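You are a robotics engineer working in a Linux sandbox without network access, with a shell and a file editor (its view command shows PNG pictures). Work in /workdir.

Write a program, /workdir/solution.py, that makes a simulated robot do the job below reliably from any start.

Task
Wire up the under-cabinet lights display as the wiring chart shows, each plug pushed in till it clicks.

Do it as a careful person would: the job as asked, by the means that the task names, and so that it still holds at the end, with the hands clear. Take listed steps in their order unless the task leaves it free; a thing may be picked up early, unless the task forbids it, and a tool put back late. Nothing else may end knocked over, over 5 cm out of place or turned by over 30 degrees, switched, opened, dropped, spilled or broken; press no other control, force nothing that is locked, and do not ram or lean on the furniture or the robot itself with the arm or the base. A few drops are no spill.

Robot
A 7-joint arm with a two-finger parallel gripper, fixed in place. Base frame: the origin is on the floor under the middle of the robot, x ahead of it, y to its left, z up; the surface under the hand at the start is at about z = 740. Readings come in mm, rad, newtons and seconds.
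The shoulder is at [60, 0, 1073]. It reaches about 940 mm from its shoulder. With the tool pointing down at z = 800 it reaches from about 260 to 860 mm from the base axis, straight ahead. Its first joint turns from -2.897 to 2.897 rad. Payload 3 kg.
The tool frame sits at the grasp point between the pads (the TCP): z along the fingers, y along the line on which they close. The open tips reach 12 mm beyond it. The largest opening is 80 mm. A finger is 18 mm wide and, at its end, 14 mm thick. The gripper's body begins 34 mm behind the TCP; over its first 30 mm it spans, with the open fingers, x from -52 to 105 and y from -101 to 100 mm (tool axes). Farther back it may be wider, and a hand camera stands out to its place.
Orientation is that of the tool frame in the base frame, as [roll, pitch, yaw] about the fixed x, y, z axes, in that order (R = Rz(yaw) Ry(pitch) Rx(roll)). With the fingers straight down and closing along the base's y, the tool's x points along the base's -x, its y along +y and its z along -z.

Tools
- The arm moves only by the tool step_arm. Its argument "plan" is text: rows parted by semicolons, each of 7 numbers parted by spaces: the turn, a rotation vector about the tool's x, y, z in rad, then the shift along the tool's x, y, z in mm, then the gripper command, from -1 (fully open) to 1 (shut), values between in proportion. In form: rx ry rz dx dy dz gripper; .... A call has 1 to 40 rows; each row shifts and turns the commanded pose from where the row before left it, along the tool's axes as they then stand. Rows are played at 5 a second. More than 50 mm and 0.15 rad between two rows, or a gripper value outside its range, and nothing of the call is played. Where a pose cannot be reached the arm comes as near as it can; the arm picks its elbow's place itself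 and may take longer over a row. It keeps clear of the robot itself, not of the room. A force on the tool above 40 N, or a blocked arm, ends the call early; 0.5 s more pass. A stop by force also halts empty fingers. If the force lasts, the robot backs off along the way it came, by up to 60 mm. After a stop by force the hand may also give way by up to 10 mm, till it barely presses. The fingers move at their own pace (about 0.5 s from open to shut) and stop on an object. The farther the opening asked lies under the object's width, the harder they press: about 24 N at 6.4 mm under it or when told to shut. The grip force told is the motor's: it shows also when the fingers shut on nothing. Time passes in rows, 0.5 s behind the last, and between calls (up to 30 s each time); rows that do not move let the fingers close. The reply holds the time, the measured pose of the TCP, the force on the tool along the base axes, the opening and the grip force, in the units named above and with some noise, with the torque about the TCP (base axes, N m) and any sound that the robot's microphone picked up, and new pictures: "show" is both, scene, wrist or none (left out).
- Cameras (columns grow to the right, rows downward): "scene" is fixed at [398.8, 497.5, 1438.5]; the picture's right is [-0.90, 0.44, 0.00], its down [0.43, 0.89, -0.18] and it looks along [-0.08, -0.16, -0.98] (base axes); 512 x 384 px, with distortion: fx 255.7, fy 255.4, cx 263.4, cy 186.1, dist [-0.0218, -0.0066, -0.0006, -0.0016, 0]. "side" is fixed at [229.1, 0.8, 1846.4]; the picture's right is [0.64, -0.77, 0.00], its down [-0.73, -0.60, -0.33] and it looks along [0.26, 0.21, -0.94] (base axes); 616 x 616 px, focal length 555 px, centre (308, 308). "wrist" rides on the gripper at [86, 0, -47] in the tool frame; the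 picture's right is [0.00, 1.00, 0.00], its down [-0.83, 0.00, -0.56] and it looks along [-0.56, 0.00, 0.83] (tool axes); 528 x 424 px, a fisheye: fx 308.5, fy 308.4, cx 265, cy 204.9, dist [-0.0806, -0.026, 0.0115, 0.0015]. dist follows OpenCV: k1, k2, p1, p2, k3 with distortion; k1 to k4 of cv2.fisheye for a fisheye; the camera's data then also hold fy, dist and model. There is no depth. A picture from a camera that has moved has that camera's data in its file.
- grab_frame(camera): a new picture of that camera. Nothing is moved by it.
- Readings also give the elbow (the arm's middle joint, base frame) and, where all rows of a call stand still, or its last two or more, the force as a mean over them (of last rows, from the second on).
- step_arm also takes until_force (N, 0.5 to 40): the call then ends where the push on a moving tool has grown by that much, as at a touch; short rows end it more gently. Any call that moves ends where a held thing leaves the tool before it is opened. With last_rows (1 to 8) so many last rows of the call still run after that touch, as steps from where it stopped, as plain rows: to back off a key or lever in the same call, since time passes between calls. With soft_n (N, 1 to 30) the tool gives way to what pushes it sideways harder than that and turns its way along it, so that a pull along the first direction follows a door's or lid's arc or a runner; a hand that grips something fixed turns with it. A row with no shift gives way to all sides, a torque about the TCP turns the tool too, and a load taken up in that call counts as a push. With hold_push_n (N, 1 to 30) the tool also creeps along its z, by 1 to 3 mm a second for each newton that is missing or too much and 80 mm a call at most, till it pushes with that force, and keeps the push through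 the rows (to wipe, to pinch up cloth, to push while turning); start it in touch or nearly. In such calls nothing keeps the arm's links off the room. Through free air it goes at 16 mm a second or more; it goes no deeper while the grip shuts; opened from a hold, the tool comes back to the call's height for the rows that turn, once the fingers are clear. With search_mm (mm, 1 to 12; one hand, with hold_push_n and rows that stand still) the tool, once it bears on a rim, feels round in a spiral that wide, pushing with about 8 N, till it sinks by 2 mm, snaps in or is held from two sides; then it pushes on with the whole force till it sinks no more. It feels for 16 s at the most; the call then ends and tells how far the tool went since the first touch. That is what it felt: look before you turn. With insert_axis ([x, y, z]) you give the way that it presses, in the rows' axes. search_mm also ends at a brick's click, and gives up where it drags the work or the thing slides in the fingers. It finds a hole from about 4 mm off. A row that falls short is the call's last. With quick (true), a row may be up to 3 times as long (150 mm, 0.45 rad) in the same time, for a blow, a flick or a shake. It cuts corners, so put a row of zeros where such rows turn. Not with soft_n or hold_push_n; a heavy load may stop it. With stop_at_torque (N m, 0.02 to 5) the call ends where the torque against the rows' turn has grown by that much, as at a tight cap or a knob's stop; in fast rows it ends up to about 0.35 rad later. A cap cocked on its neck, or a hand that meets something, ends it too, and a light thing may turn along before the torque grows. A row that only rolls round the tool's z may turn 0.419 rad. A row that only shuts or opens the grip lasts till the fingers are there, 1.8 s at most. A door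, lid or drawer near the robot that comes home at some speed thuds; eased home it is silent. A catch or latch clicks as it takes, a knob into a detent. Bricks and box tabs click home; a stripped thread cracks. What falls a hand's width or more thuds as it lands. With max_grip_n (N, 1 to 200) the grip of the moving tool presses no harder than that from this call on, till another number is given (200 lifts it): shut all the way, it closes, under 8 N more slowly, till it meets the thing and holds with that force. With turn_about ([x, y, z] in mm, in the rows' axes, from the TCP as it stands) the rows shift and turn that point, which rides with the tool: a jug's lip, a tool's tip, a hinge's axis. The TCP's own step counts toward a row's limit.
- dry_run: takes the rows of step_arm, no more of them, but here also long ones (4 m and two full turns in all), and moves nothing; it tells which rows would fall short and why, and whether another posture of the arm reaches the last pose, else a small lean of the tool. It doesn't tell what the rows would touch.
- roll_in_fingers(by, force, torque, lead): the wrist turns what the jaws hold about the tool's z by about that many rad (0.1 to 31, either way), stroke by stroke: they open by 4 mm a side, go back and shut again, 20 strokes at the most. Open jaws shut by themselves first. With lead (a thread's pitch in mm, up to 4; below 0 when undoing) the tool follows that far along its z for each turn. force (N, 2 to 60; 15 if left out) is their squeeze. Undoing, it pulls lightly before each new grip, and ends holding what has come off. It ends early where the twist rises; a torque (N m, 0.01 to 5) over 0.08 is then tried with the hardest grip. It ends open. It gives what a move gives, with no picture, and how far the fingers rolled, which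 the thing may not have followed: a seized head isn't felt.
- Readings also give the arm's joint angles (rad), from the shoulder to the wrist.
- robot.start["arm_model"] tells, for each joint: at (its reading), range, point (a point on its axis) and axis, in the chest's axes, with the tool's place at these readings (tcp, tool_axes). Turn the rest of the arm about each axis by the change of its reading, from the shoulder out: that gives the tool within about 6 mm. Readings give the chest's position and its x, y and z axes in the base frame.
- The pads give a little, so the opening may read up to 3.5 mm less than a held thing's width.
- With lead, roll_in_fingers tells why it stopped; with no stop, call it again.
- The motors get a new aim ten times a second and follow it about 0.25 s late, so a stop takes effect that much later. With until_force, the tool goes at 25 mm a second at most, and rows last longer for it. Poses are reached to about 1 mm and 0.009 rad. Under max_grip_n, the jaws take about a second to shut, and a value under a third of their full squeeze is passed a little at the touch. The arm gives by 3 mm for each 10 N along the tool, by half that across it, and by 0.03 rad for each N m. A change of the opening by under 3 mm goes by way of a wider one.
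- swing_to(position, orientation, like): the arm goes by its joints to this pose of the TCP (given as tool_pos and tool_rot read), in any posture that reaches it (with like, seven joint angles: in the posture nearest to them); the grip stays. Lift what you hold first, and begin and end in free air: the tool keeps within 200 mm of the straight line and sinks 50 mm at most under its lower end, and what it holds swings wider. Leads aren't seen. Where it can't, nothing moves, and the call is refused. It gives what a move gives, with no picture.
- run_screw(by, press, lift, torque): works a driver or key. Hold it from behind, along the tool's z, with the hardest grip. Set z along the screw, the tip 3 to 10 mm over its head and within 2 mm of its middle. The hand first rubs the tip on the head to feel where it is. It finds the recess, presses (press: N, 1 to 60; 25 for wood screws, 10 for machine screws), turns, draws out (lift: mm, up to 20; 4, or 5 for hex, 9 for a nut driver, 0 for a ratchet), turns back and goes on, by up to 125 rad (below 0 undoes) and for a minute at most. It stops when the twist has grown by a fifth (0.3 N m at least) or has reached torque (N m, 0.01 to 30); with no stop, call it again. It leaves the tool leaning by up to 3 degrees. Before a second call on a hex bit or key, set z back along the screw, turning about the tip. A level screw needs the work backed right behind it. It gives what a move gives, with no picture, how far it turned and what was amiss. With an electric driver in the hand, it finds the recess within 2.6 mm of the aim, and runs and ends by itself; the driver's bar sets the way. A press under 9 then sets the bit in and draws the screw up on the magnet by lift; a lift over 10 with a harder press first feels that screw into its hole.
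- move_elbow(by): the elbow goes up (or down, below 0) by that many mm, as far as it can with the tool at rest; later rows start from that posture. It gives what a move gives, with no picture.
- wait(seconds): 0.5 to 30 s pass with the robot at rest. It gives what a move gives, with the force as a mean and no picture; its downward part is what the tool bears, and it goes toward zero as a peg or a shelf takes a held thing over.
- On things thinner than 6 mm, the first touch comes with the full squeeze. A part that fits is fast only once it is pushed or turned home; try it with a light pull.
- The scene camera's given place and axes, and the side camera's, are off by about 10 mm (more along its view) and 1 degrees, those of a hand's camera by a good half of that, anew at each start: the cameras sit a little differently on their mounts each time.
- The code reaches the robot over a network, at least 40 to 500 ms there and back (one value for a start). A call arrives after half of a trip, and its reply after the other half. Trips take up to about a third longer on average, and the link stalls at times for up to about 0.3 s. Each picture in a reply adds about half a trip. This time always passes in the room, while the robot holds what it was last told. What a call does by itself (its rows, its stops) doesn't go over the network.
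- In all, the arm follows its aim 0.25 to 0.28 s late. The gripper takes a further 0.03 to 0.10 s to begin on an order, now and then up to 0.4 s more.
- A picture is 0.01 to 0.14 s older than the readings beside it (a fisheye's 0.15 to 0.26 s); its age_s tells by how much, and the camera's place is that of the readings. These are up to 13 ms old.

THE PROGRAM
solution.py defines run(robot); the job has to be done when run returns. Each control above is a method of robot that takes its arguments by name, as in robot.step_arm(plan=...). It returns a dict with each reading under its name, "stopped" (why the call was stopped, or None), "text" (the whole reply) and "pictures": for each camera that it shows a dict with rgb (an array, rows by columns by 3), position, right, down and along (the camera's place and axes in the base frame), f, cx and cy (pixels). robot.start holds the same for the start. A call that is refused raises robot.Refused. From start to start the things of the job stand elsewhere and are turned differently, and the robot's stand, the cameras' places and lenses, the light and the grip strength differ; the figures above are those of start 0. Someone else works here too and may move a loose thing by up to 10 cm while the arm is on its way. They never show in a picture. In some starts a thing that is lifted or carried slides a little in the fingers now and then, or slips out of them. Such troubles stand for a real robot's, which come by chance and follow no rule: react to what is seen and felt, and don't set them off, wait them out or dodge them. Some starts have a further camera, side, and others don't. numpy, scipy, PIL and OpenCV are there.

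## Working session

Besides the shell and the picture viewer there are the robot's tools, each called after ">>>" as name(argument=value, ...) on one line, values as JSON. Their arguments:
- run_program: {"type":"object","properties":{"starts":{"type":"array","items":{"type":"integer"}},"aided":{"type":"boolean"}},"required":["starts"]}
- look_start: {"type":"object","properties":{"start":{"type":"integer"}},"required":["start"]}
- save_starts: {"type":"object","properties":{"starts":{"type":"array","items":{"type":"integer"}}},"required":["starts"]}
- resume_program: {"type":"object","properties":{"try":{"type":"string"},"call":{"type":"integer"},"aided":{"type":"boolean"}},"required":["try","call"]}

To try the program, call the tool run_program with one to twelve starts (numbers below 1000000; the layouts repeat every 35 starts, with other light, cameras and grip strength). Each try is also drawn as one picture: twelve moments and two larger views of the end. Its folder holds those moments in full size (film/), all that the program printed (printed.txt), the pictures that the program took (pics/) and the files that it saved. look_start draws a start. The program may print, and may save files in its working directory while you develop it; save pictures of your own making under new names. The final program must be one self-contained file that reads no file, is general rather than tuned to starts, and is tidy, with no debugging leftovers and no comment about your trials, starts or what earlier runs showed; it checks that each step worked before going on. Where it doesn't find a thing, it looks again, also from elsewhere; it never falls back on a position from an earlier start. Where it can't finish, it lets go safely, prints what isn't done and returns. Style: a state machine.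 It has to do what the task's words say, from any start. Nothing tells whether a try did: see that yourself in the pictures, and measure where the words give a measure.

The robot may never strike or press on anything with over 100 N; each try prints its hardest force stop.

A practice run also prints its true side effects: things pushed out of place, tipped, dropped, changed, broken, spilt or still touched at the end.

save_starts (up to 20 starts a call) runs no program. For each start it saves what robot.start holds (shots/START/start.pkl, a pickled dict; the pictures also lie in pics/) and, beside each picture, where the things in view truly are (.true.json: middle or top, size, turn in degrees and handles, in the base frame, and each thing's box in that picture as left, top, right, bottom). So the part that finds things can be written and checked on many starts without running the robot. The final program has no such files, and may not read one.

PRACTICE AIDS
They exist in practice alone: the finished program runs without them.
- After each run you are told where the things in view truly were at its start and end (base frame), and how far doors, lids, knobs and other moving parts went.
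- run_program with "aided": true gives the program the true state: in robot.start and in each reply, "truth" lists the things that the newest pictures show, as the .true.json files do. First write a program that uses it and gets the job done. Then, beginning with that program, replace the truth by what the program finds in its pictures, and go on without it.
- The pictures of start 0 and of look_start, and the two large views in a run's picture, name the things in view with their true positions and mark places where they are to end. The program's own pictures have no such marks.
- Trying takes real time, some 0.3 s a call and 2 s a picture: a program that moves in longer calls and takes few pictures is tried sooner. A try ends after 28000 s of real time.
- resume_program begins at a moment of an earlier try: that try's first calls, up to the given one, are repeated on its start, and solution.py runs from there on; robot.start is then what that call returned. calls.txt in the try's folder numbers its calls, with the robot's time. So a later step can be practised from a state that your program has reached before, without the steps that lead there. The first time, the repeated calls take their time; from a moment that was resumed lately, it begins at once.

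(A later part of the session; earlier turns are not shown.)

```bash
        for front, rise, upright in itertools.product((None, -20.0, -90.0), (0.0, 30.0), (0.0, 50.0)):
            z = height + rise
            up, down = (pose.at_height(max(pose.p[2], z)) for pose in (start, goal))
            across = [pose.at_height(z) for pose in via]
            if front is not None:
                first, last = (Pose((pose.p[0], min(pose.p[1], front), min(pose.p[2], z + 50)), pose.R)
                               for pose in (up, down))
                across = [first, *across, last]
            ends = [[pose.at_height(min(pose.p[2] + upright, z))] if upright and pose.p[2] < z else []
                    for pose in (start, goal)]
            poses = self.arm.route(ends[0] + self.lofty([up, *across, down]) + ends[1] + [goal], start, **pace)
            if self.is_clear(start, poses, opening):
                yield poses

    def viewpoints(self, point, height):
        """Poses of the hand whose camera looks down on a point from a height, the best first."""
        point, choices = np.array([point[0], point[1], height]), []
        bearing = self.arm.bearing(point)
        for spin, tilt, back in itertools.product((0, 0.6, -0.6, 1.2, -1.2, 1.8), (-0.5, -0.3, -0.1),
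                                                  (0, 40, -40, 80, 140)):
            tool = hand((0, 0, 0), FACING + spin, tilt)
            tool = tool.shifted(point - back * level(bearing) - tool.out((86, 0, -47)))
            choices.append((abs(spin) + 5 * tilt + abs(back) / 25 + 6 * self.arm.strain(tool), tool))
        for _, tool in sorted(choices, key=lambda choice: choice[0]):
            if self.arm.strain(tool) < 0.5 and self.room.clearance(tool, OPEN) > 15:
                yield tool

    def carry_ways(self, grip, socket, partner, start):
        """Ways that bring a held plug before its socket.

        With its partner still loose, the lead is first drawn clear of the display's end and then
        along the front, so that the partner comes to rest where the hand can get at it.
        """
        goal = grip.tool_for(seated_pose(socket, STAND_OFF))
        x, y = grip.plug.p[:2]
        stops = []
        if partner is not None:
            side = 1.0 if grip.plug.out((-100, 0, 0))[0] > SOCKET_X[socket] else -1.0
            if max(y, partner.p[1]) > -35 and abs(x - DISPLAY_MID) > 180:
                x = DISPLAY_MID + np.sign(x - DISPLAY_MID) * 395
                stops += [(x, min(y, 60), FACING * (1 + side)), (x, -165, FACING * (1 + side))]
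            if side * (x - SOCKET_X[socket]) > 70:
                stops.append((SOCKET_X[socket] + 30 * side, -125, FACING + 1.1 * side))
            stops.append((SOCKET_X[socket], -75, FACING))
        else:
            stops += [(x, min(y, -50), grip.plug.yaw), (SOCKET_X[socket], -50, FACING)]
        via = [grip.tool_for(plug_pose(x, y, 0, yaw)) for x, y, yaw in stops]
        return self.ways(start, goal, grip.thickness, via, CARRY_Z, step=18, swing=0.1)

    def clutter(self, top, others, colour, grip, place):
        """How much of other leads lies between the open pads and under the fingertips, and whether a plug does."""
        half, heading = grip.opening / 2, heading_of(grip.tool)
        across = np.arange(-half - 15.5, half + 15.6)
        points = grid(place.p, level(heading), level(heading + np.pi / 2), np.arange(-11, 11.1), across)
        aside = abs(place.into(points)[..., 1]) > grip.thickness / 2 + 4
        paint = np.maximum(top.lookup(others, points), top.lookup(top.lines[colour], points) * aside) > 0.55
        solid = ndimage.binary_erosion(paint, np.ones((8, 8))).any()
        return paint[abs(across) < half].sum(), paint[abs(across) >= half].sum(), solid

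    def rate(self, top, others, colour, plug, handle, skew, tilt, reverse=False):
        """The grip with its cost, or None if it cannot be made."""
        grip = make_grip(plug, handle, skew, tilt, -1.0 if handle else 1.2, reverse)
        strain = max(self.arm.strain(grip.tool), self.arm.strain(grip.tool.shifted(HOVER * UP)))
        between, under, solid = self.clutter(top, others, colour, grip, handle or plug * PLUG_HANDLE)
        if strain > 1 or solid or (handle and between + under > 12):
            return None
        if between + under > 12:
            grip = make_grip(plug, handle, skew, tilt, 2 * CABLE_RADIUS + 0.8, reverse)
            grip.cost = 2.0 + between / 8
        clearance = min(self.room.clearance(grip.tool.shifted(z * UP), grip.opening) for z in (0, HOVER))
        grip.cost += 7 * skew ** 2 + 4 * abs(tilt - GRIP_TILT) + 5 * strain ** 2 + max(0.0, 9 - clearance) / 3
        return grip if clearance > 2.5 else None

    def socket_grips(self, top, colour, plug, socket):
        """Grips with which the plug can go into its socket, the best first."""
        others, grips = top.others(colour), []
        for skew, tilt in itertools.product((0, 0.2, -0.2, 0.37, -0.37, 0.55, -0.55), (0.04, GRIP_TILT, 0.22, 0.33)):
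            grip = self.rate(top, others, colour, plug, None, skew, tilt)
            if grip:
                strain = self.arm.strain(grip.tool_for(seated_pose(socket, STAND_OFF)))
                grip.cost += 5 * strain ** 2
                fits = self.room.clearance(grip.tool_for(seated_pose(socket)), PLUG_WIDTH) > -1
                if fits and strain < 1 and grip.cost < 9:
                    grips.append(grip)
        return sorted(grips, key=lambda grip: grip.cost)

    def shifting_grips(self, top, colour, plug):
        """Grips with which the plug can at least be moved to a better place, the best first."""
        others, grips = top.others(colour), []
        handles = [(0, None)] + list(enumerate(top.cable(colour, plug)))[3:34:3]
        for (run, handle), reverse in itertools.product(handles, (False, True)):
            for skew, tilt in itertools.product((0, 0.3, -0.3, 0.55, -0.55), (-0.55, -0.3, 0.0, 0.3)):
                if not handle or tilt > -0.5:
                    grip = self.rate(top, others, colour, plug, handle, skew, tilt, reverse)
                    if grip:
                        grip.cost += run / 5
                        grips.append(grip)
        return sorted(grips, key=lambda grip: grip.cost)

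    def resting_places(self, top, colour, grip, anchor, least_shift):
        """Bare places near the gripped plug where it is easy to take, the best first."""
        bare = top.table * (top.others(colour) < 0.5)
        around = grid((0, 0, 0), (1, 0, 0), (0, 1, 0), np.arange(-36, 31, 2.0), np.arange(-32, 33, 2.0))
        shifts = [reach * level(a) for reach in (30, 55, 80, 110, 145) for a in np.arange(12) * np.pi / 6]
        places = []
        for shift, spin in itertools.product([np.zeros(3)] + shifts, (0, 0.35, -0.35, 0.7, -0.7, 1.2, -1.2)):
            plug = grip.plug.turned(spin, grip.tool.p).shifted(shift)
            tool = make_grip(plug.at_height(PLUG_HALF[2])).tool
            strain = self.arm.strain(tool.shifted(HOVER * UP))
            taut = anchor is not None and apart(plug.p, anchor) > LEAD_REACH
            if np.linalg.norm(shift) >= least_shift and not taut and strain < 0.6:
                litter = 1 - top.lookup(bare, plug.out(around)).mean()
                places.append((np.linalg.norm(shift) / 40 + 1.5 * abs(spin) + 4 * strain + 60 * litter, plug, tool))
        for cost, plug, tool in sorted(places, key=lambda place: place[0]):
            if cost < 25 and self.arm.strain(grip.tool_for(plug)) < 1 and self.room.clearance(tool, 24) > 14:
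                yield plug

    def shifting_way(self, grip, plug, start):
        """A low, straight way on which a gripped plug comes just above a new place, or None."""
        low = 12 * UP
        stops = [start.at_height(max(start.p[2], (grip.tool.p + low)[2])), grip.tool_for(plug).shifted(low)]
        poses = self.arm.route(stops, start, step=12, swing=0.08)
        held = grip.tool.inverse() * grip.plug
        ends = np.array([(pose * held).out([(PLUG_TIP, 0, 0), (0, 0, 0)]) for pose in [start] + poses])
        room = self.room.distance(ends).min(1)
        clear = room.min() > min(room[0], 8.0) - 2 and self.room.clearance(grip.tool_for(plug), grip.opening) > 4
        return poses if clear and self.is_clear(start, poses, grip.thickness) else None
EOF
cat > src/g_job.py <<'EOF'


# ---------------------------------------------------------------- the state machine

class State(Enum):
    FIND_DISPLAY = auto()
    MEASURE_DISPLAY = auto()
    READ_CHART = auto()
    NEXT_LEAD = auto()
    FIND_PLUG = auto()
    CHOOSE_GRIP = auto()
    TAKE = auto()
    SHIFT = auto()
    CARRY = auto()
    PUSH_IN = auto()
    LAY_DOWN = auto()
    CHECK_SOCKETS = auto()
    TAKE_IN_SOCKET = auto()
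    RECOVER = auto()
    FINISH = auto()
    DONE = auto()


FRONT_VIEWS = [     # place, turn, tilt and roll of the hand for measuring the display's face
    ((250, -70, 125), 0.0, 0.0, 0.0), ((250, -60, 130), 0.0, 0.0, 0.4), ((150, -70, 120), -0.6, 0.0, 0.0),
    ((150, -70, 120), 0.6, 0.0, 0.0), ((250, -60, 130), 0.0, 0.0, -0.4), ((370, -70, 120), 0.6, 0.0, 0.0),
    ((370, -70, 120), -0.6, 0.0, 0.0), ((496, -45, 90), 0.0, 0.15, 0.0), ((430, -45, 90), 0.0, 0.15, 0.0),
    ((364, -45, 90), 0.0, 0.1, 0.0), ((250, -70, 70), 0.0, -0.25, 0.0)]
SURVEY_SPOTS = [(600, -90), (630, 80), (-110, -90), (-140, 80), (110, -100), (370, -100),
                (-150, 230), (640, 230), (-260, -60), (750, -60)]
SURVEY_HEIGHT, CLOSE_HEIGHT = 270.0, 215.0
HOME = hand((DISPLAY_MID, -10, 190), FACING)
SETBACKS_PER_TURN, MOST_SETBACKS = 4, 12


class Job:
    """Each state is a method that returns the next state, or raises Trouble, which leads to RECOVER."""

    def __init__(self, robot):
        self.robot = robot
        self.arm = Arm(robot)
        self.room = Room([])
        self.planner = Planner(self.arm, self.room)
        self.front_views = []
        self.wiring = {}            # colour -> its left and right socket
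        self.surveys = {}           # spot -> the latest view of it
        self.setbacks = Counter()   # per colour
        self.unchecked = []         # sockets that are to be looked at
        self.all_checked = False
        self.colour = self.socket = self.plug = self.partner = None
        self.top = self.grip = self.resting_place = None
        self.holding = self.shift_first = False

    def run(self):
        state = State.FIND_DISPLAY
        while state is not State.DONE:
            try:
                state = getattr(self, state.name.lower())()
            except (Trouble, self.robot.Refused) as trouble:
                print(f"{state.name}: {trouble}")
                self.setbacks[self.colour] += 1
                stuck = self.setbacks[self.colour] > MOST_SETBACKS + 3
                state = State.DONE if state is State.FINISH else State.FINISH if stuck else State.RECOVER
        self.report()

    def report(self):
        missing = [f"{len(self.open_sockets(colour))} of the {colour} lead's plugs"
                   for colour in self.wiring if self.open_sockets(colour)]
        if not self.wiring:
            print("Not done: the display or its chart could not be made out, so nothing is plugged in.")
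        elif missing:
            print("Not done: still to be plugged in are " + ", ".join(missing) + ".")
        else:
            print("Done: all leads are plugged in as the chart shows.")

    # Helpers of the states.

    def open_sockets(self, colour):
        return [socket for socket in self.wiring[colour] if socket not in self.room.filled]

    def anchor(self):
        """Where the present lead is already plugged in, or None."""
        return next((socket_point(s) for s in self.wiring[self.colour] if s in self.room.filled), None)

    def use_display(self, display):
        self.arm.use_frame(display)
        self.room.cameras = [display.into(picture["position"])
                             for name, picture in self.robot.start["pictures"].items() if name != "wrist"]

    def follow(self, ways, then=(), rest=1):
        """Goes the first of some ways that is in reach, together with what is then to come."""
        for poses in itertools.islice(ways, 3):
            if self.arm.reaches(poses + list(then)):
                self.arm.play(poses + poses[-1:] * rest)
                return True
        return False

    def travel(self, goal, then=(), rest=1):
        opening = max(self.arm.opening, self.arm.width)
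        return self.follow(self.planner.ways(self.arm.aim, goal, opening), then, rest)

    def is_contorted(self):
        return abs(self.arm.joints[2]) > 1.3 or abs(self.arm.joints[1] * np.sin(self.arm.joints[2])) > 0.6

    def go_home(self):
        if not self.travel(self.arm.eased(HOME)):
            self.arm.move(*self.planner.lofty([self.arm.aim.at_height(HOME.p[2]), HOME]), step=15)
        if self.is_contorted():
            self.arm.straighten()

    def look_down(self, point, height):
        """A map of the table around a point."""
        if self.is_contorted():
            self.go_home()
        for _ in range(2):
            for tool in itertools.islice(self.planner.viewpoints(point, height), 3):
                if self.travel(tool, rest=0):
                    self.arm.open_to(OPEN)
                    return TopView(self.arm.look(), self.room)
            self.go_home()
            height = CLOSE_HEIGHT
        raise Trouble("found no way to a viewpoint")

    def let_go(self, opening, back=0.0):
        self.arm.open_to(opening)
        self.holding = False
        self.arm.move(self.arm.aim.shifted((0, -back, HOVER)), step=12)

    def check_hold(self):
        if not self.grip.thickness - 3.2 < self.arm.width < self.grip.thickness + 1.0:
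            self.holding = False
            raise Trouble("the fingers do not hold the lead as they should")

    def sightings(self):
        """Places where a loose plug of the present colour may lie, looking further afield as they are used up."""
        anchor = self.anchor()
        if self.plug is not None:
            yield self.plug.p
        if anchor is not None:
            yield anchor + (130 * np.sign(SOCKET_X[self.open_sockets(self.colour)[0]] - anchor[0]), -85, 0)

        def promise(spot):
            if anchor is not None:
                return -apart(spot, anchor)
            seen = [(top.lines[self.colour] * (apart(top.points, spot) < 130)).sum() for top in self.surveys.values()]
            return max(seen, default=0) + 100 * (spot not in self.surveys)

        spots = list(SURVEY_SPOTS)
        while spots:
            spot = max(spots, key=promise)
            spots.remove(spot)
            self.surveys[spot] = self.look_down(spot, SURVEY_HEIGHT)
            plugs = self.surveys[spot].plugs(self.colour, 0.6)
            for plug in sorted(plugs[:2], key=lambda plug: plug.p[1]) + plugs[2:]:
                yield plug.p

    def pick_end(self, plugs):
        """Chooses the plug and its socket so that the lead's loop opens toward the display without a twist."""
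        sockets = self.open_sockets(self.colour)
        if len(sockets) == 1:
            self.plug, self.partner, self.socket = plugs[0], None, sockets[0]
        elif len(plugs) == 1:
            cable = self.top.cable(self.colour, plugs[0])
            bend = wrap(np.diff([frame.yaw for frame in cable])).sum()
            self.plug, self.partner, self.socket = plugs[0], cable[-1], sockets[int(bend < 0)]
        else:
            a, b = plugs[:2]
            ends = [a, b] if np.cross(a.R[:, 0] + b.R[:, 0], a.p - b.p)[2] > 0 else [b, a]
            first = int(a.out((-100, 0, 0))[0] < SOCKET_X[sockets].mean())
            self.plug, self.partner, self.socket = ends[first], ends[1 - first], sockets[first]

    # The states.

    def find_display(self):
        """Finds the display roughly with the fixed cameras, then with the hand's camera from above."""
        arm = self.arm
        arm.use_frame(Pose())
        match, display = max((display_from_above(arm.look(camera)) for camera in self.robot.start["pictures"]
                              if camera == "scene" or self.setbacks[None]), key=lambda found: found[0])
        if match < 0.7:
            self.setbacks[None] += 1
            bearing = 0.7 * (self.setbacks[None] % 3 - 1)
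            arm.move(hand(SHOULDER + 430 * level(bearing), bearing, -0.1).at_height(arm.aim.p[2]), rest=1, step=15)
            return State.FIND_DISPLAY if self.setbacks[None] < MOST_SETBACKS else State.DONE
        self.use_display(display)
        if not self.travel(arm.eased(hand((DISPLAY_MID, -40, 235), FACING, -0.15))):
            raise Trouble("found no way to the display")
        arm.use_frame(Pose())
        closer_match, closer = display_from_above(arm.look())
        self.use_display(closer if closer_match > 0.7 else display)
        return State.MEASURE_DISPLAY

    def measure_display(self):
        """Sights the sockets from many sides; that fixes the display and the seat of the hand's camera."""
        arm, display = self.arm, self.arm.frame
        views, sightings, error = [], [], np.inf
        for place, spin, tilt, roll in FRONT_VIEWS:
            arm.move(arm.eased(hand(place, FACING + spin, tilt, roll)), rest=2)
            views.append(arm.look())
            view, tool = views[-1], arm.frame * arm.pose
            view.place(Pose(), arm.mount)
            view.tool = tool
            if len(sightings) < 4:
                match, display = display_from_front(view, display)
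                if match < 1.5:
                    raise Trouble("the display's sockets are not where they were expected")
            for socket in range(len(SOCKET_X)):
                point = spot_socket(view, display, socket, 10)
                if point is not None:
                    sightings.append((view, socket, view.project(point)))
            if sightings:
                display, arm.mount, error = fit_display_and_mount(sightings, display)
            self.use_display(display)
        if len(sightings) < 20 or error > 0.6:
            arm.mount = Pose()
            raise Trouble("the display could not be measured")
        for view in views:
            view.place(display, arm.mount)
            view.tool = display.inverse() * view.tool
        self.front_views = views
        return State.READ_CHART

    def read_chart(self):
        places = [(DISPLAY_MID, 30, 235), (DISPLAY_MID + 70, 10, 210), (DISPLAY_MID - 70, 10, 210)]
        for place in places:
            if not self.travel(hand(place, FACING, 0.35), rest=2):
                continue
            view = self.arm.look()
            match, chart = find_chart(view)
            if match > 0.5:
                self.room.chart = chart
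                self.wiring = wiring_on_chart(view, chart, self.front_views)
                if self.wiring:
                    return State.NEXT_LEAD
                if len(places) < 5:
                    places.append(chart.out((40, -100, 235)))
        raise Trouble("the chart could not be read")

    def next_lead(self):
        """Works from the middle outward; a lead that gives trouble waits until the others have had their turn."""
        def rank(colour):
            return (self.setbacks[colour] // SETBACKS_PER_TURN, len(self.open_sockets(colour)),
                    abs(SOCKET_X[list(self.wiring[colour])].mean() - SOCKET_X[4:].mean()))

        left = [c for c in self.wiring if self.open_sockets(c) and self.setbacks[c] < MOST_SETBACKS]
        if not left:
            if self.all_checked:
                return State.FINISH
            self.unchecked, self.all_checked = sorted(self.room.filled), True
            return State.CHECK_SOCKETS
        colour = min(left, key=rank)
        if colour != self.colour:
            self.colour, self.plug, self.shift_first = colour, None, False
        self.all_checked = False
        return State.FIND_PLUG

    def find_plug(self):
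        for place in self.sightings():
            for _ in range(3):
                self.top = self.look_down(place, CLOSE_HEIGHT)
                plugs = self.top.plugs(self.colour, 0.68)
                if not plugs:
                    break
                self.pick_end(plugs)
                if apart(self.plug.p, place) < 45:
                    return State.CHOOSE_GRIP
                place = self.plug.p
        self.plug = None
        self.setbacks[self.colour] += SETBACKS_PER_TURN - 1
        raise Trouble(f"found no loose {self.colour} plug")

    def choose_grip(self):
        """Brings the hand over a grip for the socket, or else over one to move the plug into the open."""
        planner = self.planner
        for_socket = planner.socket_grips(self.top, self.colour, self.plug, self.socket)[:5]

        def choices():
            for grip in [] if self.shift_first else for_socket:
                yield grip, None
            for grip in planner.shifting_grips(self.top, self.colour, self.plug)[:12]:
                places = planner.resting_places(self.top, self.colour, grip, self.anchor(), 25)
                for place in itertools.islice(places, 25):
                    if planner.shifting_way(grip, place, grip.tool):
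                        yield grip, place
                        break
            for grip in for_socket if self.shift_first else []:
                yield grip, None

        for self.grip, self.resting_place in choices():
            hover = self.grip.tool.shifted(HOVER * UP)
            if self.resting_place:
                onward = planner.shifting_way(self.grip, self.resting_place, self.grip.tool)
            else:
                onward = next(planner.carry_ways(self.grip, self.socket, self.partner, hover), None)
            self.arm.opening = self.grip.opening
            if onward and self.follow(planner.ways(self.arm.aim, hover, self.grip.opening), [self.grip.tool] + onward):
                return State.TAKE
        raise Trouble(f"found no grip on the {self.colour} lead")

    def take(self):
        arm, grip = self.arm, self.grip
        arm.settle(grip.tool.shifted(HOVER * UP), 0.9)
        view = arm.look()
        if grip.thickness == PLUG_WIDTH:
            if Outline(view, self.colour, self.plug).overlap(self.plug) < 0.4:
                raise Trouble("the plug is no longer where it was seen")
        touched = arm.feel(-HOVER * UP, 3.0)
        if touched:
            if arm.pose.p[2] > grip.tool.p[2] + 6:
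                self.shift_first = not self.shift_first
                raise Trouble("the hand met something on its way down")
            arm.move(arm.aim.shifted(0.5 * UP))
        arm.open_to(0)
        self.holding = True
        grip.tool = arm.pose
        grip.plug = grip.plug.shifted(-arm.pose.R[:, 1] * arm.pose.into(grip.plug.p)[1] * (grip.thickness == PLUG_WIDTH))
        self.check_hold()
        return State.SHIFT if self.resting_place else State.CARRY

    def shift(self):
        """Puts the held lead down with its plug at the resting place."""
        arm, grip = self.arm, self.grip
        self.setbacks[self.colour] += 1
        way = self.planner.shifting_way(grip, self.resting_place, arm.aim)
        if not way:
            raise Trouble("found no way to the resting place")
        arm.play(way)
        arm.feel((grip.tool.p[2] + 0.5 - arm.pose.p[2]) * UP, 2.5)
        self.let_go(grip.thickness + 9)
        self.plug, self.shift_first = self.resting_place, False
        return State.NEXT_LEAD

    def carry(self):
        arm = self.arm
        arm.move(arm.aim.shifted(HOVER * UP), step=12)
        if not self.follow(self.planner.carry_ways(self.grip, self.socket, self.partner, arm.aim), rest=0):
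            raise Trouble("found no way to the socket")
        self.check_hold()
        arm.settle(self.grip.tool_for(seated_pose(self.socket, STAND_OFF)), 0.5)
        return State.PUSH_IN

    def push_in(self):
        """Pushes the plug in till it clicks; if it bears on the rim, feels round for the hole."""
        arm = self.arm
        seat = self.grip.tool_for(seated_pose(self.socket))
        arm.clicked = False
        arm.feel((0, seat.p[1] + 7 - arm.pose.p[1], 0), 14.0, step=1.4)
        for width in (5, 10):
            self.check_hold()
            if not arm.clicked:
                arm.play([arm.aim] * 3, hold_push_n=18, search_mm=width, insert_axis=arm.aim.R[1].tolist())
        if not arm.clicked:
            self.check_hold()
            raise Trouble("the plug did not click in")
        self.room.filled.add(self.socket)
        self.unchecked, self.plug = [self.socket], None
        self.let_go(PLUG_WIDTH + 8, back=8)
        return State.CHECK_SOCKETS

    def lay_down(self):
        """Finds a bare place for the plug in the hand, so that it can be taken afresh."""
        arm, grip = self.arm, self.grip
        if self.room.distance((arm.pose * grip.tool.inverse() * grip.plug).out((PLUG_TIP, 0, 0))) < 12:
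            arm.feel(-35 * level(heading_of(arm.aim)), 20.0)
        arm.move(arm.aim, rest=1)
        top = TopView(arm.look(), self.room)
        above = arm.pose * grip.tool.inverse() * grip.plug
        here = grip.plug.turned(above.yaw - grip.plug.yaw, grip.plug.p).shifted((*(above.p - grip.plug.p)[:2], 0))
        grip.tool, grip.plug = grip.tool_for(here), here
        for place in itertools.islice(self.planner.resting_places(top, self.colour, grip, self.anchor(), 0), 25):
            way = self.planner.shifting_way(grip, place, arm.aim)
            if way and arm.reaches(way):
                self.resting_place = place
                return State.SHIFT
        arm.feel((grip.tool.p[2] + 0.5 - arm.pose.p[2]) * UP, 2.5)
        self.let_go(grip.thickness + 9)
        self.plug = here
        return State.NEXT_LEAD

    def check_sockets(self):
        """Looks from above whether the plugs sit home in their sockets."""
        top = None
        while self.unchecked:
            socket = self.unchecked[0]
            if top is None or abs(top.view.pose.p[0] - SOCKET_X[socket]) > 70:
                near = [SOCKET_X[s] for s in self.unchecked if abs(SOCKET_X[s] - SOCKET_X[socket]) < 110]
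                top = self.look_down((np.mean(near), -10), CLOSE_HEIGHT)
            self.unchecked.pop(0)
            colour = next(colour for colour, sockets in self.wiring.items() if socket in sockets)
            out = standing_out(top.view, colour, socket)
            if out is None or out > 3.0:
                print(f"The {colour} plug does not sit home in its socket.")
                self.room.filled.discard(socket)
                self.setbacks[colour] += 1
                if out is not None and self.setbacks[colour] < MOST_SETBACKS:
                    self.colour, self.socket, self.plug = colour, socket, seated_pose(socket, out)
                    return State.TAKE_IN_SOCKET
        return State.NEXT_LEAD

    def take_in_socket(self):
        """Takes a plug that sticks in its socket, to push it home."""
        arm = self.arm
        self.grip = make_grip(self.plug)
        arm.opening = self.grip.opening
        if not self.follow(self.planner.ways(arm.aim, self.grip.tool.shifted(HOVER * UP), arm.opening)):
            raise Trouble("found no way to the socket")
        if arm.feel(-HOVER * UP, 3.0):
            raise Trouble("the hand met something on its way down")
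        arm.open_to(0)
        self.holding = True
        self.check_hold()
        return State.PUSH_IN

    def recover(self):
        """Puts down what the hand holds, brings the hand clear and starts the step afresh."""
        arm = self.arm
        if self.holding and arm.width > self.grip.thickness - 3.2:
            self.holding = False
            return State.LAY_DOWN
        self.holding = False
        if arm.opening == 0:
            self.plug = Pose(arm.pose.p)
            arm.open_to(max(arm.width + 6, 20))
        if arm.pose.p[2] < CARRY_Z - HOVER:
            arm.feel(HOVER * UP, 15.0)
        self.go_home()
        if self.wiring:
            return State.NEXT_LEAD
        if self.setbacks[None] >= SETBACKS_PER_TURN:
            return State.FINISH
        return State.READ_CHART if self.front_views and self.setbacks[None] % 2 else State.FIND_DISPLAY

    def finish(self):
        if self.arm.opening == 0:
            self.arm.feel((15 - self.arm.pose.p[2]) * UP, 2.5)
            self.let_go(PLUG_WIDTH + 8)
        self.go_home()
        return State.DONE


def run(robot):
    Job(robot).run()
EOF
python - <<'EOF'
s=open('/workdir/src/c_chart.py').read()
s=s.replace('def read_chart(','def wiring_on_chart(').replace('or None if the reading is in doubt','or nothing if the reading is in doubt').replace("        return None\n    pairs","        return {}\n    pairs")
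open('/workdir/src/c_chart.py','w').write(s)
EOF
cat > dev/wrap.py <<'EOF'

# ---- development wrapper
def run(robot):
    import pickle,time,sys,traceback,builtins
    np.set_printoptions(precision=1,suppress=True,linewidth=200)
    out=open('out.txt','w'); log={'views':[],'calls':[]}; tr=list(robot.start.get('truth',[])); cur=['']; T=[0]; last=[robot.start]; known={}
    def P(*a): builtins.print(*a,file=out,flush=True)
    globals()['print']=lambda *a: P('!!',*a)
    def f(p): return 'None' if p is None else '(%.1f %.1f %.1f|%.0f %.0f)'%(*p.p,np.degrees(p.yaw),np.degrees(np.arcsin(p.R[2,0])))
    def true(c): return [plug_pose(*job.arm.frame.into(t['centre']),np.radians(t['yaw']+90)-job.arm.frame.yaw,np.radians(t['tilt']-90)) for t in tr if t['name']==f'{c} plug']
    class R:
        start=robot.start; Refused=robot.Refused
        def __getattr__(s,n):
            def call(**k):
                r=getattr(robot,n)(**k)
                if r.get('truth'): tr[:]=r['truth']
                if 'tool_pos' in r:
                    last[0]=r; T[0]=r['t']
                    log['calls'].append((cur[0],n,{a:b for a,b in k.items() if a!='plan'},{a:b for a,b in r.items() if a!='pictures'}))
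                    if 'out of reach' in r['text']: P('   ~~ SHORT',[l for l in r['text'].split('\n') if 'out of reach' in l][0][:150])
                    if r['stopped'] and 'as was asked' not in r['stopped']: P('   ~~',r['stopped'][:90])
                    if r.get('heard') and r['heard']!='snap': P('   ~~ heard',r['heard'])
                    if 'search_mm' in k: P('   ~~ search',k['search_mm'],r.get('the tool went since the first touch'),r.get('heard'))
                    if n=='swing_to': P('   swing',np.array(r['joint angles']))
                if n=='dry_run' and r.get('would fall short'): P('   ~~ dry',r['would fall short'][-150:][:150])
                if n=='grab_frame': log['views'].append((f'{cur[0]} {job.colour}',dict(last[0],truth=r.get('truth'),pictures=None),r['pictures'][k['camera']])); log.setdefault('filled',[]).append(set(job.room.filled))
                return r
            return call
    job=Job(R())
    def inhand():
        t=true(job.colour)
        if not t: return ''
        t=min(t,key=lambda p:np.linalg.norm(p.p-job.arm.pose.p)); return 'inhand '+f((job.arm.pose*job.grip.tool.inverse()*job.grip.plug).inverse()*t)
    def hook(name):
        g=getattr(job,name)
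        def h():
            cur[0]=name; c0=time.process_time()
            try: s=g()
            except Exception:
                P(f'{T[0]:.0f} v{len(log["views"])-1} {name} FAILED {job.colour} at',f(job.arm.pose),job.arm.width,[f(p) for p in true(job.colour)],job.arm.joints); raise
            a=job.arm; x=''
            if name=='measure_display': x=f'{a.frame.p} {np.degrees(a.frame.yaw):.1f} mount {a.mount.p} sh {a.shoulder}'
            if name=='read_chart': x=f'{f(job.room.chart)} {job.wiring=={"black":(0,1),"green":(2,3),"red":(4,8),"yellow":(5,7),"blue":(6,9)}}'
            if name=='find_plug':
                t=true(job.colour); x=f'{job.colour}->{job.socket} {f(job.plug)} partner {f(job.partner)}'
                if t: x+=' err '+f(job.plug.inverse()*min(t,key=lambda p:np.linalg.norm(p.p-job.plug.p)))
            if name=='choose_grip':
                G=job.grip; x=f'skew {wrap(G.plug.yaw-job.plug.yaw):.2f} tilt {np.arcsin(-G.tool.R[2,0]):.2f} z {G.tool.p[2]:.1f} cost {G.cost:.1f}'+(f' SHIFT th {G.thickness} at {G.tool.p} to {f(job.resting_place)}' if job.resting_place else '')
            if name in('take','carry'): x=f'w {a.width} {inhand()} q {a.joints}'
            if name=='push_in': x=str([f(p) for p in true(job.colour)])
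            if name not in('next_lead','check_sockets','find_display'): P(f'{T[0]:.0f} v{len(log["views"])-1} {name} [{time.process_time()-c0:.0f}s] {x}')
            return s
        setattr(job,name,h)
    for s in State:
        if s is not State.DONE: hook(s.name.lower())
    try: job.run()
    except Exception: P('!! CRASH',traceback.format_exc())
    finally:
        log['D']=(job.arm.frame.p,job.arm.frame.R); log['mount']=(job.arm.mount.p,job.arm.mount.R); log['chart']=(job.room.chart.p,job.room.chart.R)
        pickle.dump(log,open('log.pkl','wb'))
EOF
cat src/*.py dev/wrap.py > solution.py && python -c "
exec(open('dev/data.py').read())
for L in logs('00[67]*'):
    v=[v for t,r,v in L['V'] if t=='chart'][0]; s,ch=find_chart(v)
    print(L['start'],round(s,2),wiring_on_chart(v,ch,[v for t,r,v in L['V'] if t=='cal'])=={'black':(0,1),'green':(2,3),'red':(4,8),'yellow':(5,7),'blue':(6,9)},end='; ')
"
```

```text
1 0.9 True; 3 0.75 True; 5 0.81 True; 6 0.94 True; 7 0.89 True; 13 0.91 True; 15 0.85 True; 16 0.82 True; 27 0.93 True; 32 0.89 True; 33 0.83 True; 34 0.95 True; 2 0.88 True; 4 0.82 True; 19 0.92 True; 31 0.92 True; 
```

>>> run_program(starts=[19,3], aided=true)

```text
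start 19: the program ran to its end; ended at 1240 s after 745 calls; force stops 1, the hardest at 40 N; side effects: none; picture: runs/011_start19/film.png
truly, at the start (base frame, mm): black lead middle [425.0, 419.0, 743.0]; black plug middle [494.0, 334.0, 746.0], turned -160.0 degrees; black plug middle [426.0, 310.0, 746.0], turned -160.0 degrees; green lead middle [690.0, 329.0, 743.0]; green plug middle [697.0, 220.0, 746.0], turned 164.0 degrees; green plug middle [628.0, 239.0, 746.0], turned 164.0 degrees; red lead middle [574.0, -454.0, 743.0]; red plug middle [596.0, -348.0, 746.0], turned -31.0 degrees; red plug middle [658.0, -385.0, 746.0], turned -31.0 degrees; yellow lead middle [330.0, 288.0, 743.0]; yellow plug middle [420.0, 226.0, 746.0], turned -144.0 degrees; yellow plug middle [362.0, 184.0, 746.0], turned -144.0 degrees; blue lead middle [428.0, -479.0, 743.0]; blue plug middle [351.0, -401.0, 746.0], turned 25.0 degrees; blue plug middle [417.0, -371.0, 746.0], turned 25.0 degrees; wiring chart middle [729.0, -79.0, 873.0], turned -104.0 degrees
truly, at the end (base frame, mm): black lead middle [365.0, 143.0, 765.0]; black plug middle [466.0, 175.0, 785.0], turned -90.0 degrees; black plug middle [465.0, 111.0, 785.0], turned -89.0 degrees; green lead middle [366.0, 37.0, 765.0]; green plug middle [466.0, 61.0, 785.0], turned -89.0 degrees; green plug middle [466.0, 8.0, 785.0], turned -90.0 degrees; red lead middle [379.0, -147.0, 769.0]; red plug middle [466.0, -37.0, 785.0], turned -90.0 degrees; red plug middle [466.0, -254.0, 785.0], turned -90.0 degrees; yellow lead middle [367.0, -139.0, 761.0]; yellow plug middle [466.0, -82.0, 784.0], turned -89.0 degrees; yellow plug middle [466.0, -188.0, 785.0], turned -90.0 degrees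; blue lead middle [341.0, -176.0, 758.0]; blue plug middle [466.0, -127.0, 785.0], turned -89.0 degrees; blue plug middle [227.0, -201.0, 672.0], turned -129.0 degrees; wiring chart middle [729.0, -79.0, 873.0], turned -104.0 degrees

start 3: the program ran to its end; ended at 504 s after 366 calls; force stops 0; side effects: none; picture: runs/011_start3/film.png
truly, at the start (base frame, mm): black lead middle [90.0, 700.0, 743.0]; black plug middle [190.0, 654.0, 746.0], turned -134.0 degrees; black plug middle [139.0, 603.0, 747.0], turned -134.0 degrees; green lead middle [283.0, 744.0, 743.0]; green plug middle [391.0, 759.0, 746.0], turned -101.0 degrees; green plug middle [377.0, 688.0, 746.0], turned -101.0 degrees; red lead middle [824.0, 154.0, 743.0]; red plug middle [718.0, 178.0, 746.0], turned 58.0 degrees; red plug middle [756.0, 239.0, 746.0], turned 58.0 degrees; yellow lead middle [151.0, 594.0, 743.0]; yellow plug middle [219.0, 509.0, 746.0], turned -160.0 degrees; yellow plug middle [152.0, 485.0, 746.0], turned -160.0 degrees; blue lead middle [583.0, 128.0, 743.0]; blue plug middle [474.0, 129.0, 746.0], turned 70.0 degrees; blue plug middle [498.0, 197.0, 746.0], turned 70.0 degrees
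truly, at the end (base frame, mm): black lead middle [192.0, 466.0, 765.0]; black plug middle [241.0, 559.0, 785.0], turned -45.0 degrees; black plug middle [286.0, 514.0, 786.0], turned -45.0 degrees; green lead middle [268.0, 390.0, 764.0]; green plug middle [321.0, 479.0, 785.0], turned -45.0 degrees; green plug middle [359.0, 441.0, 785.0], turned -45.0 degrees; red lead middle [407.0, 271.0, 765.0]; red plug middle [391.0, 409.0, 785.0], turned -45.0 degrees; red plug middle [544.0, 256.0, 784.0], turned -46.0 degrees; yellow lead middle [379.0, 290.0, 764.0]; yellow plug middle [423.0, 377.0, 785.0], turned -45.0 degrees; yellow plug middle [496.0, 302.0, 785.0], turned -48.0 degrees; blue lead middle [462.0, 213.0, 767.0]; blue plug middle [455.0, 345.0, 785.0], turned -45.0 degrees; blue plug middle [591.0, 209.0, 785.0], turned -45.0 degrees; wiring chart middle [691.0, 518.0, 873.0], turned -45.0 degrees
```

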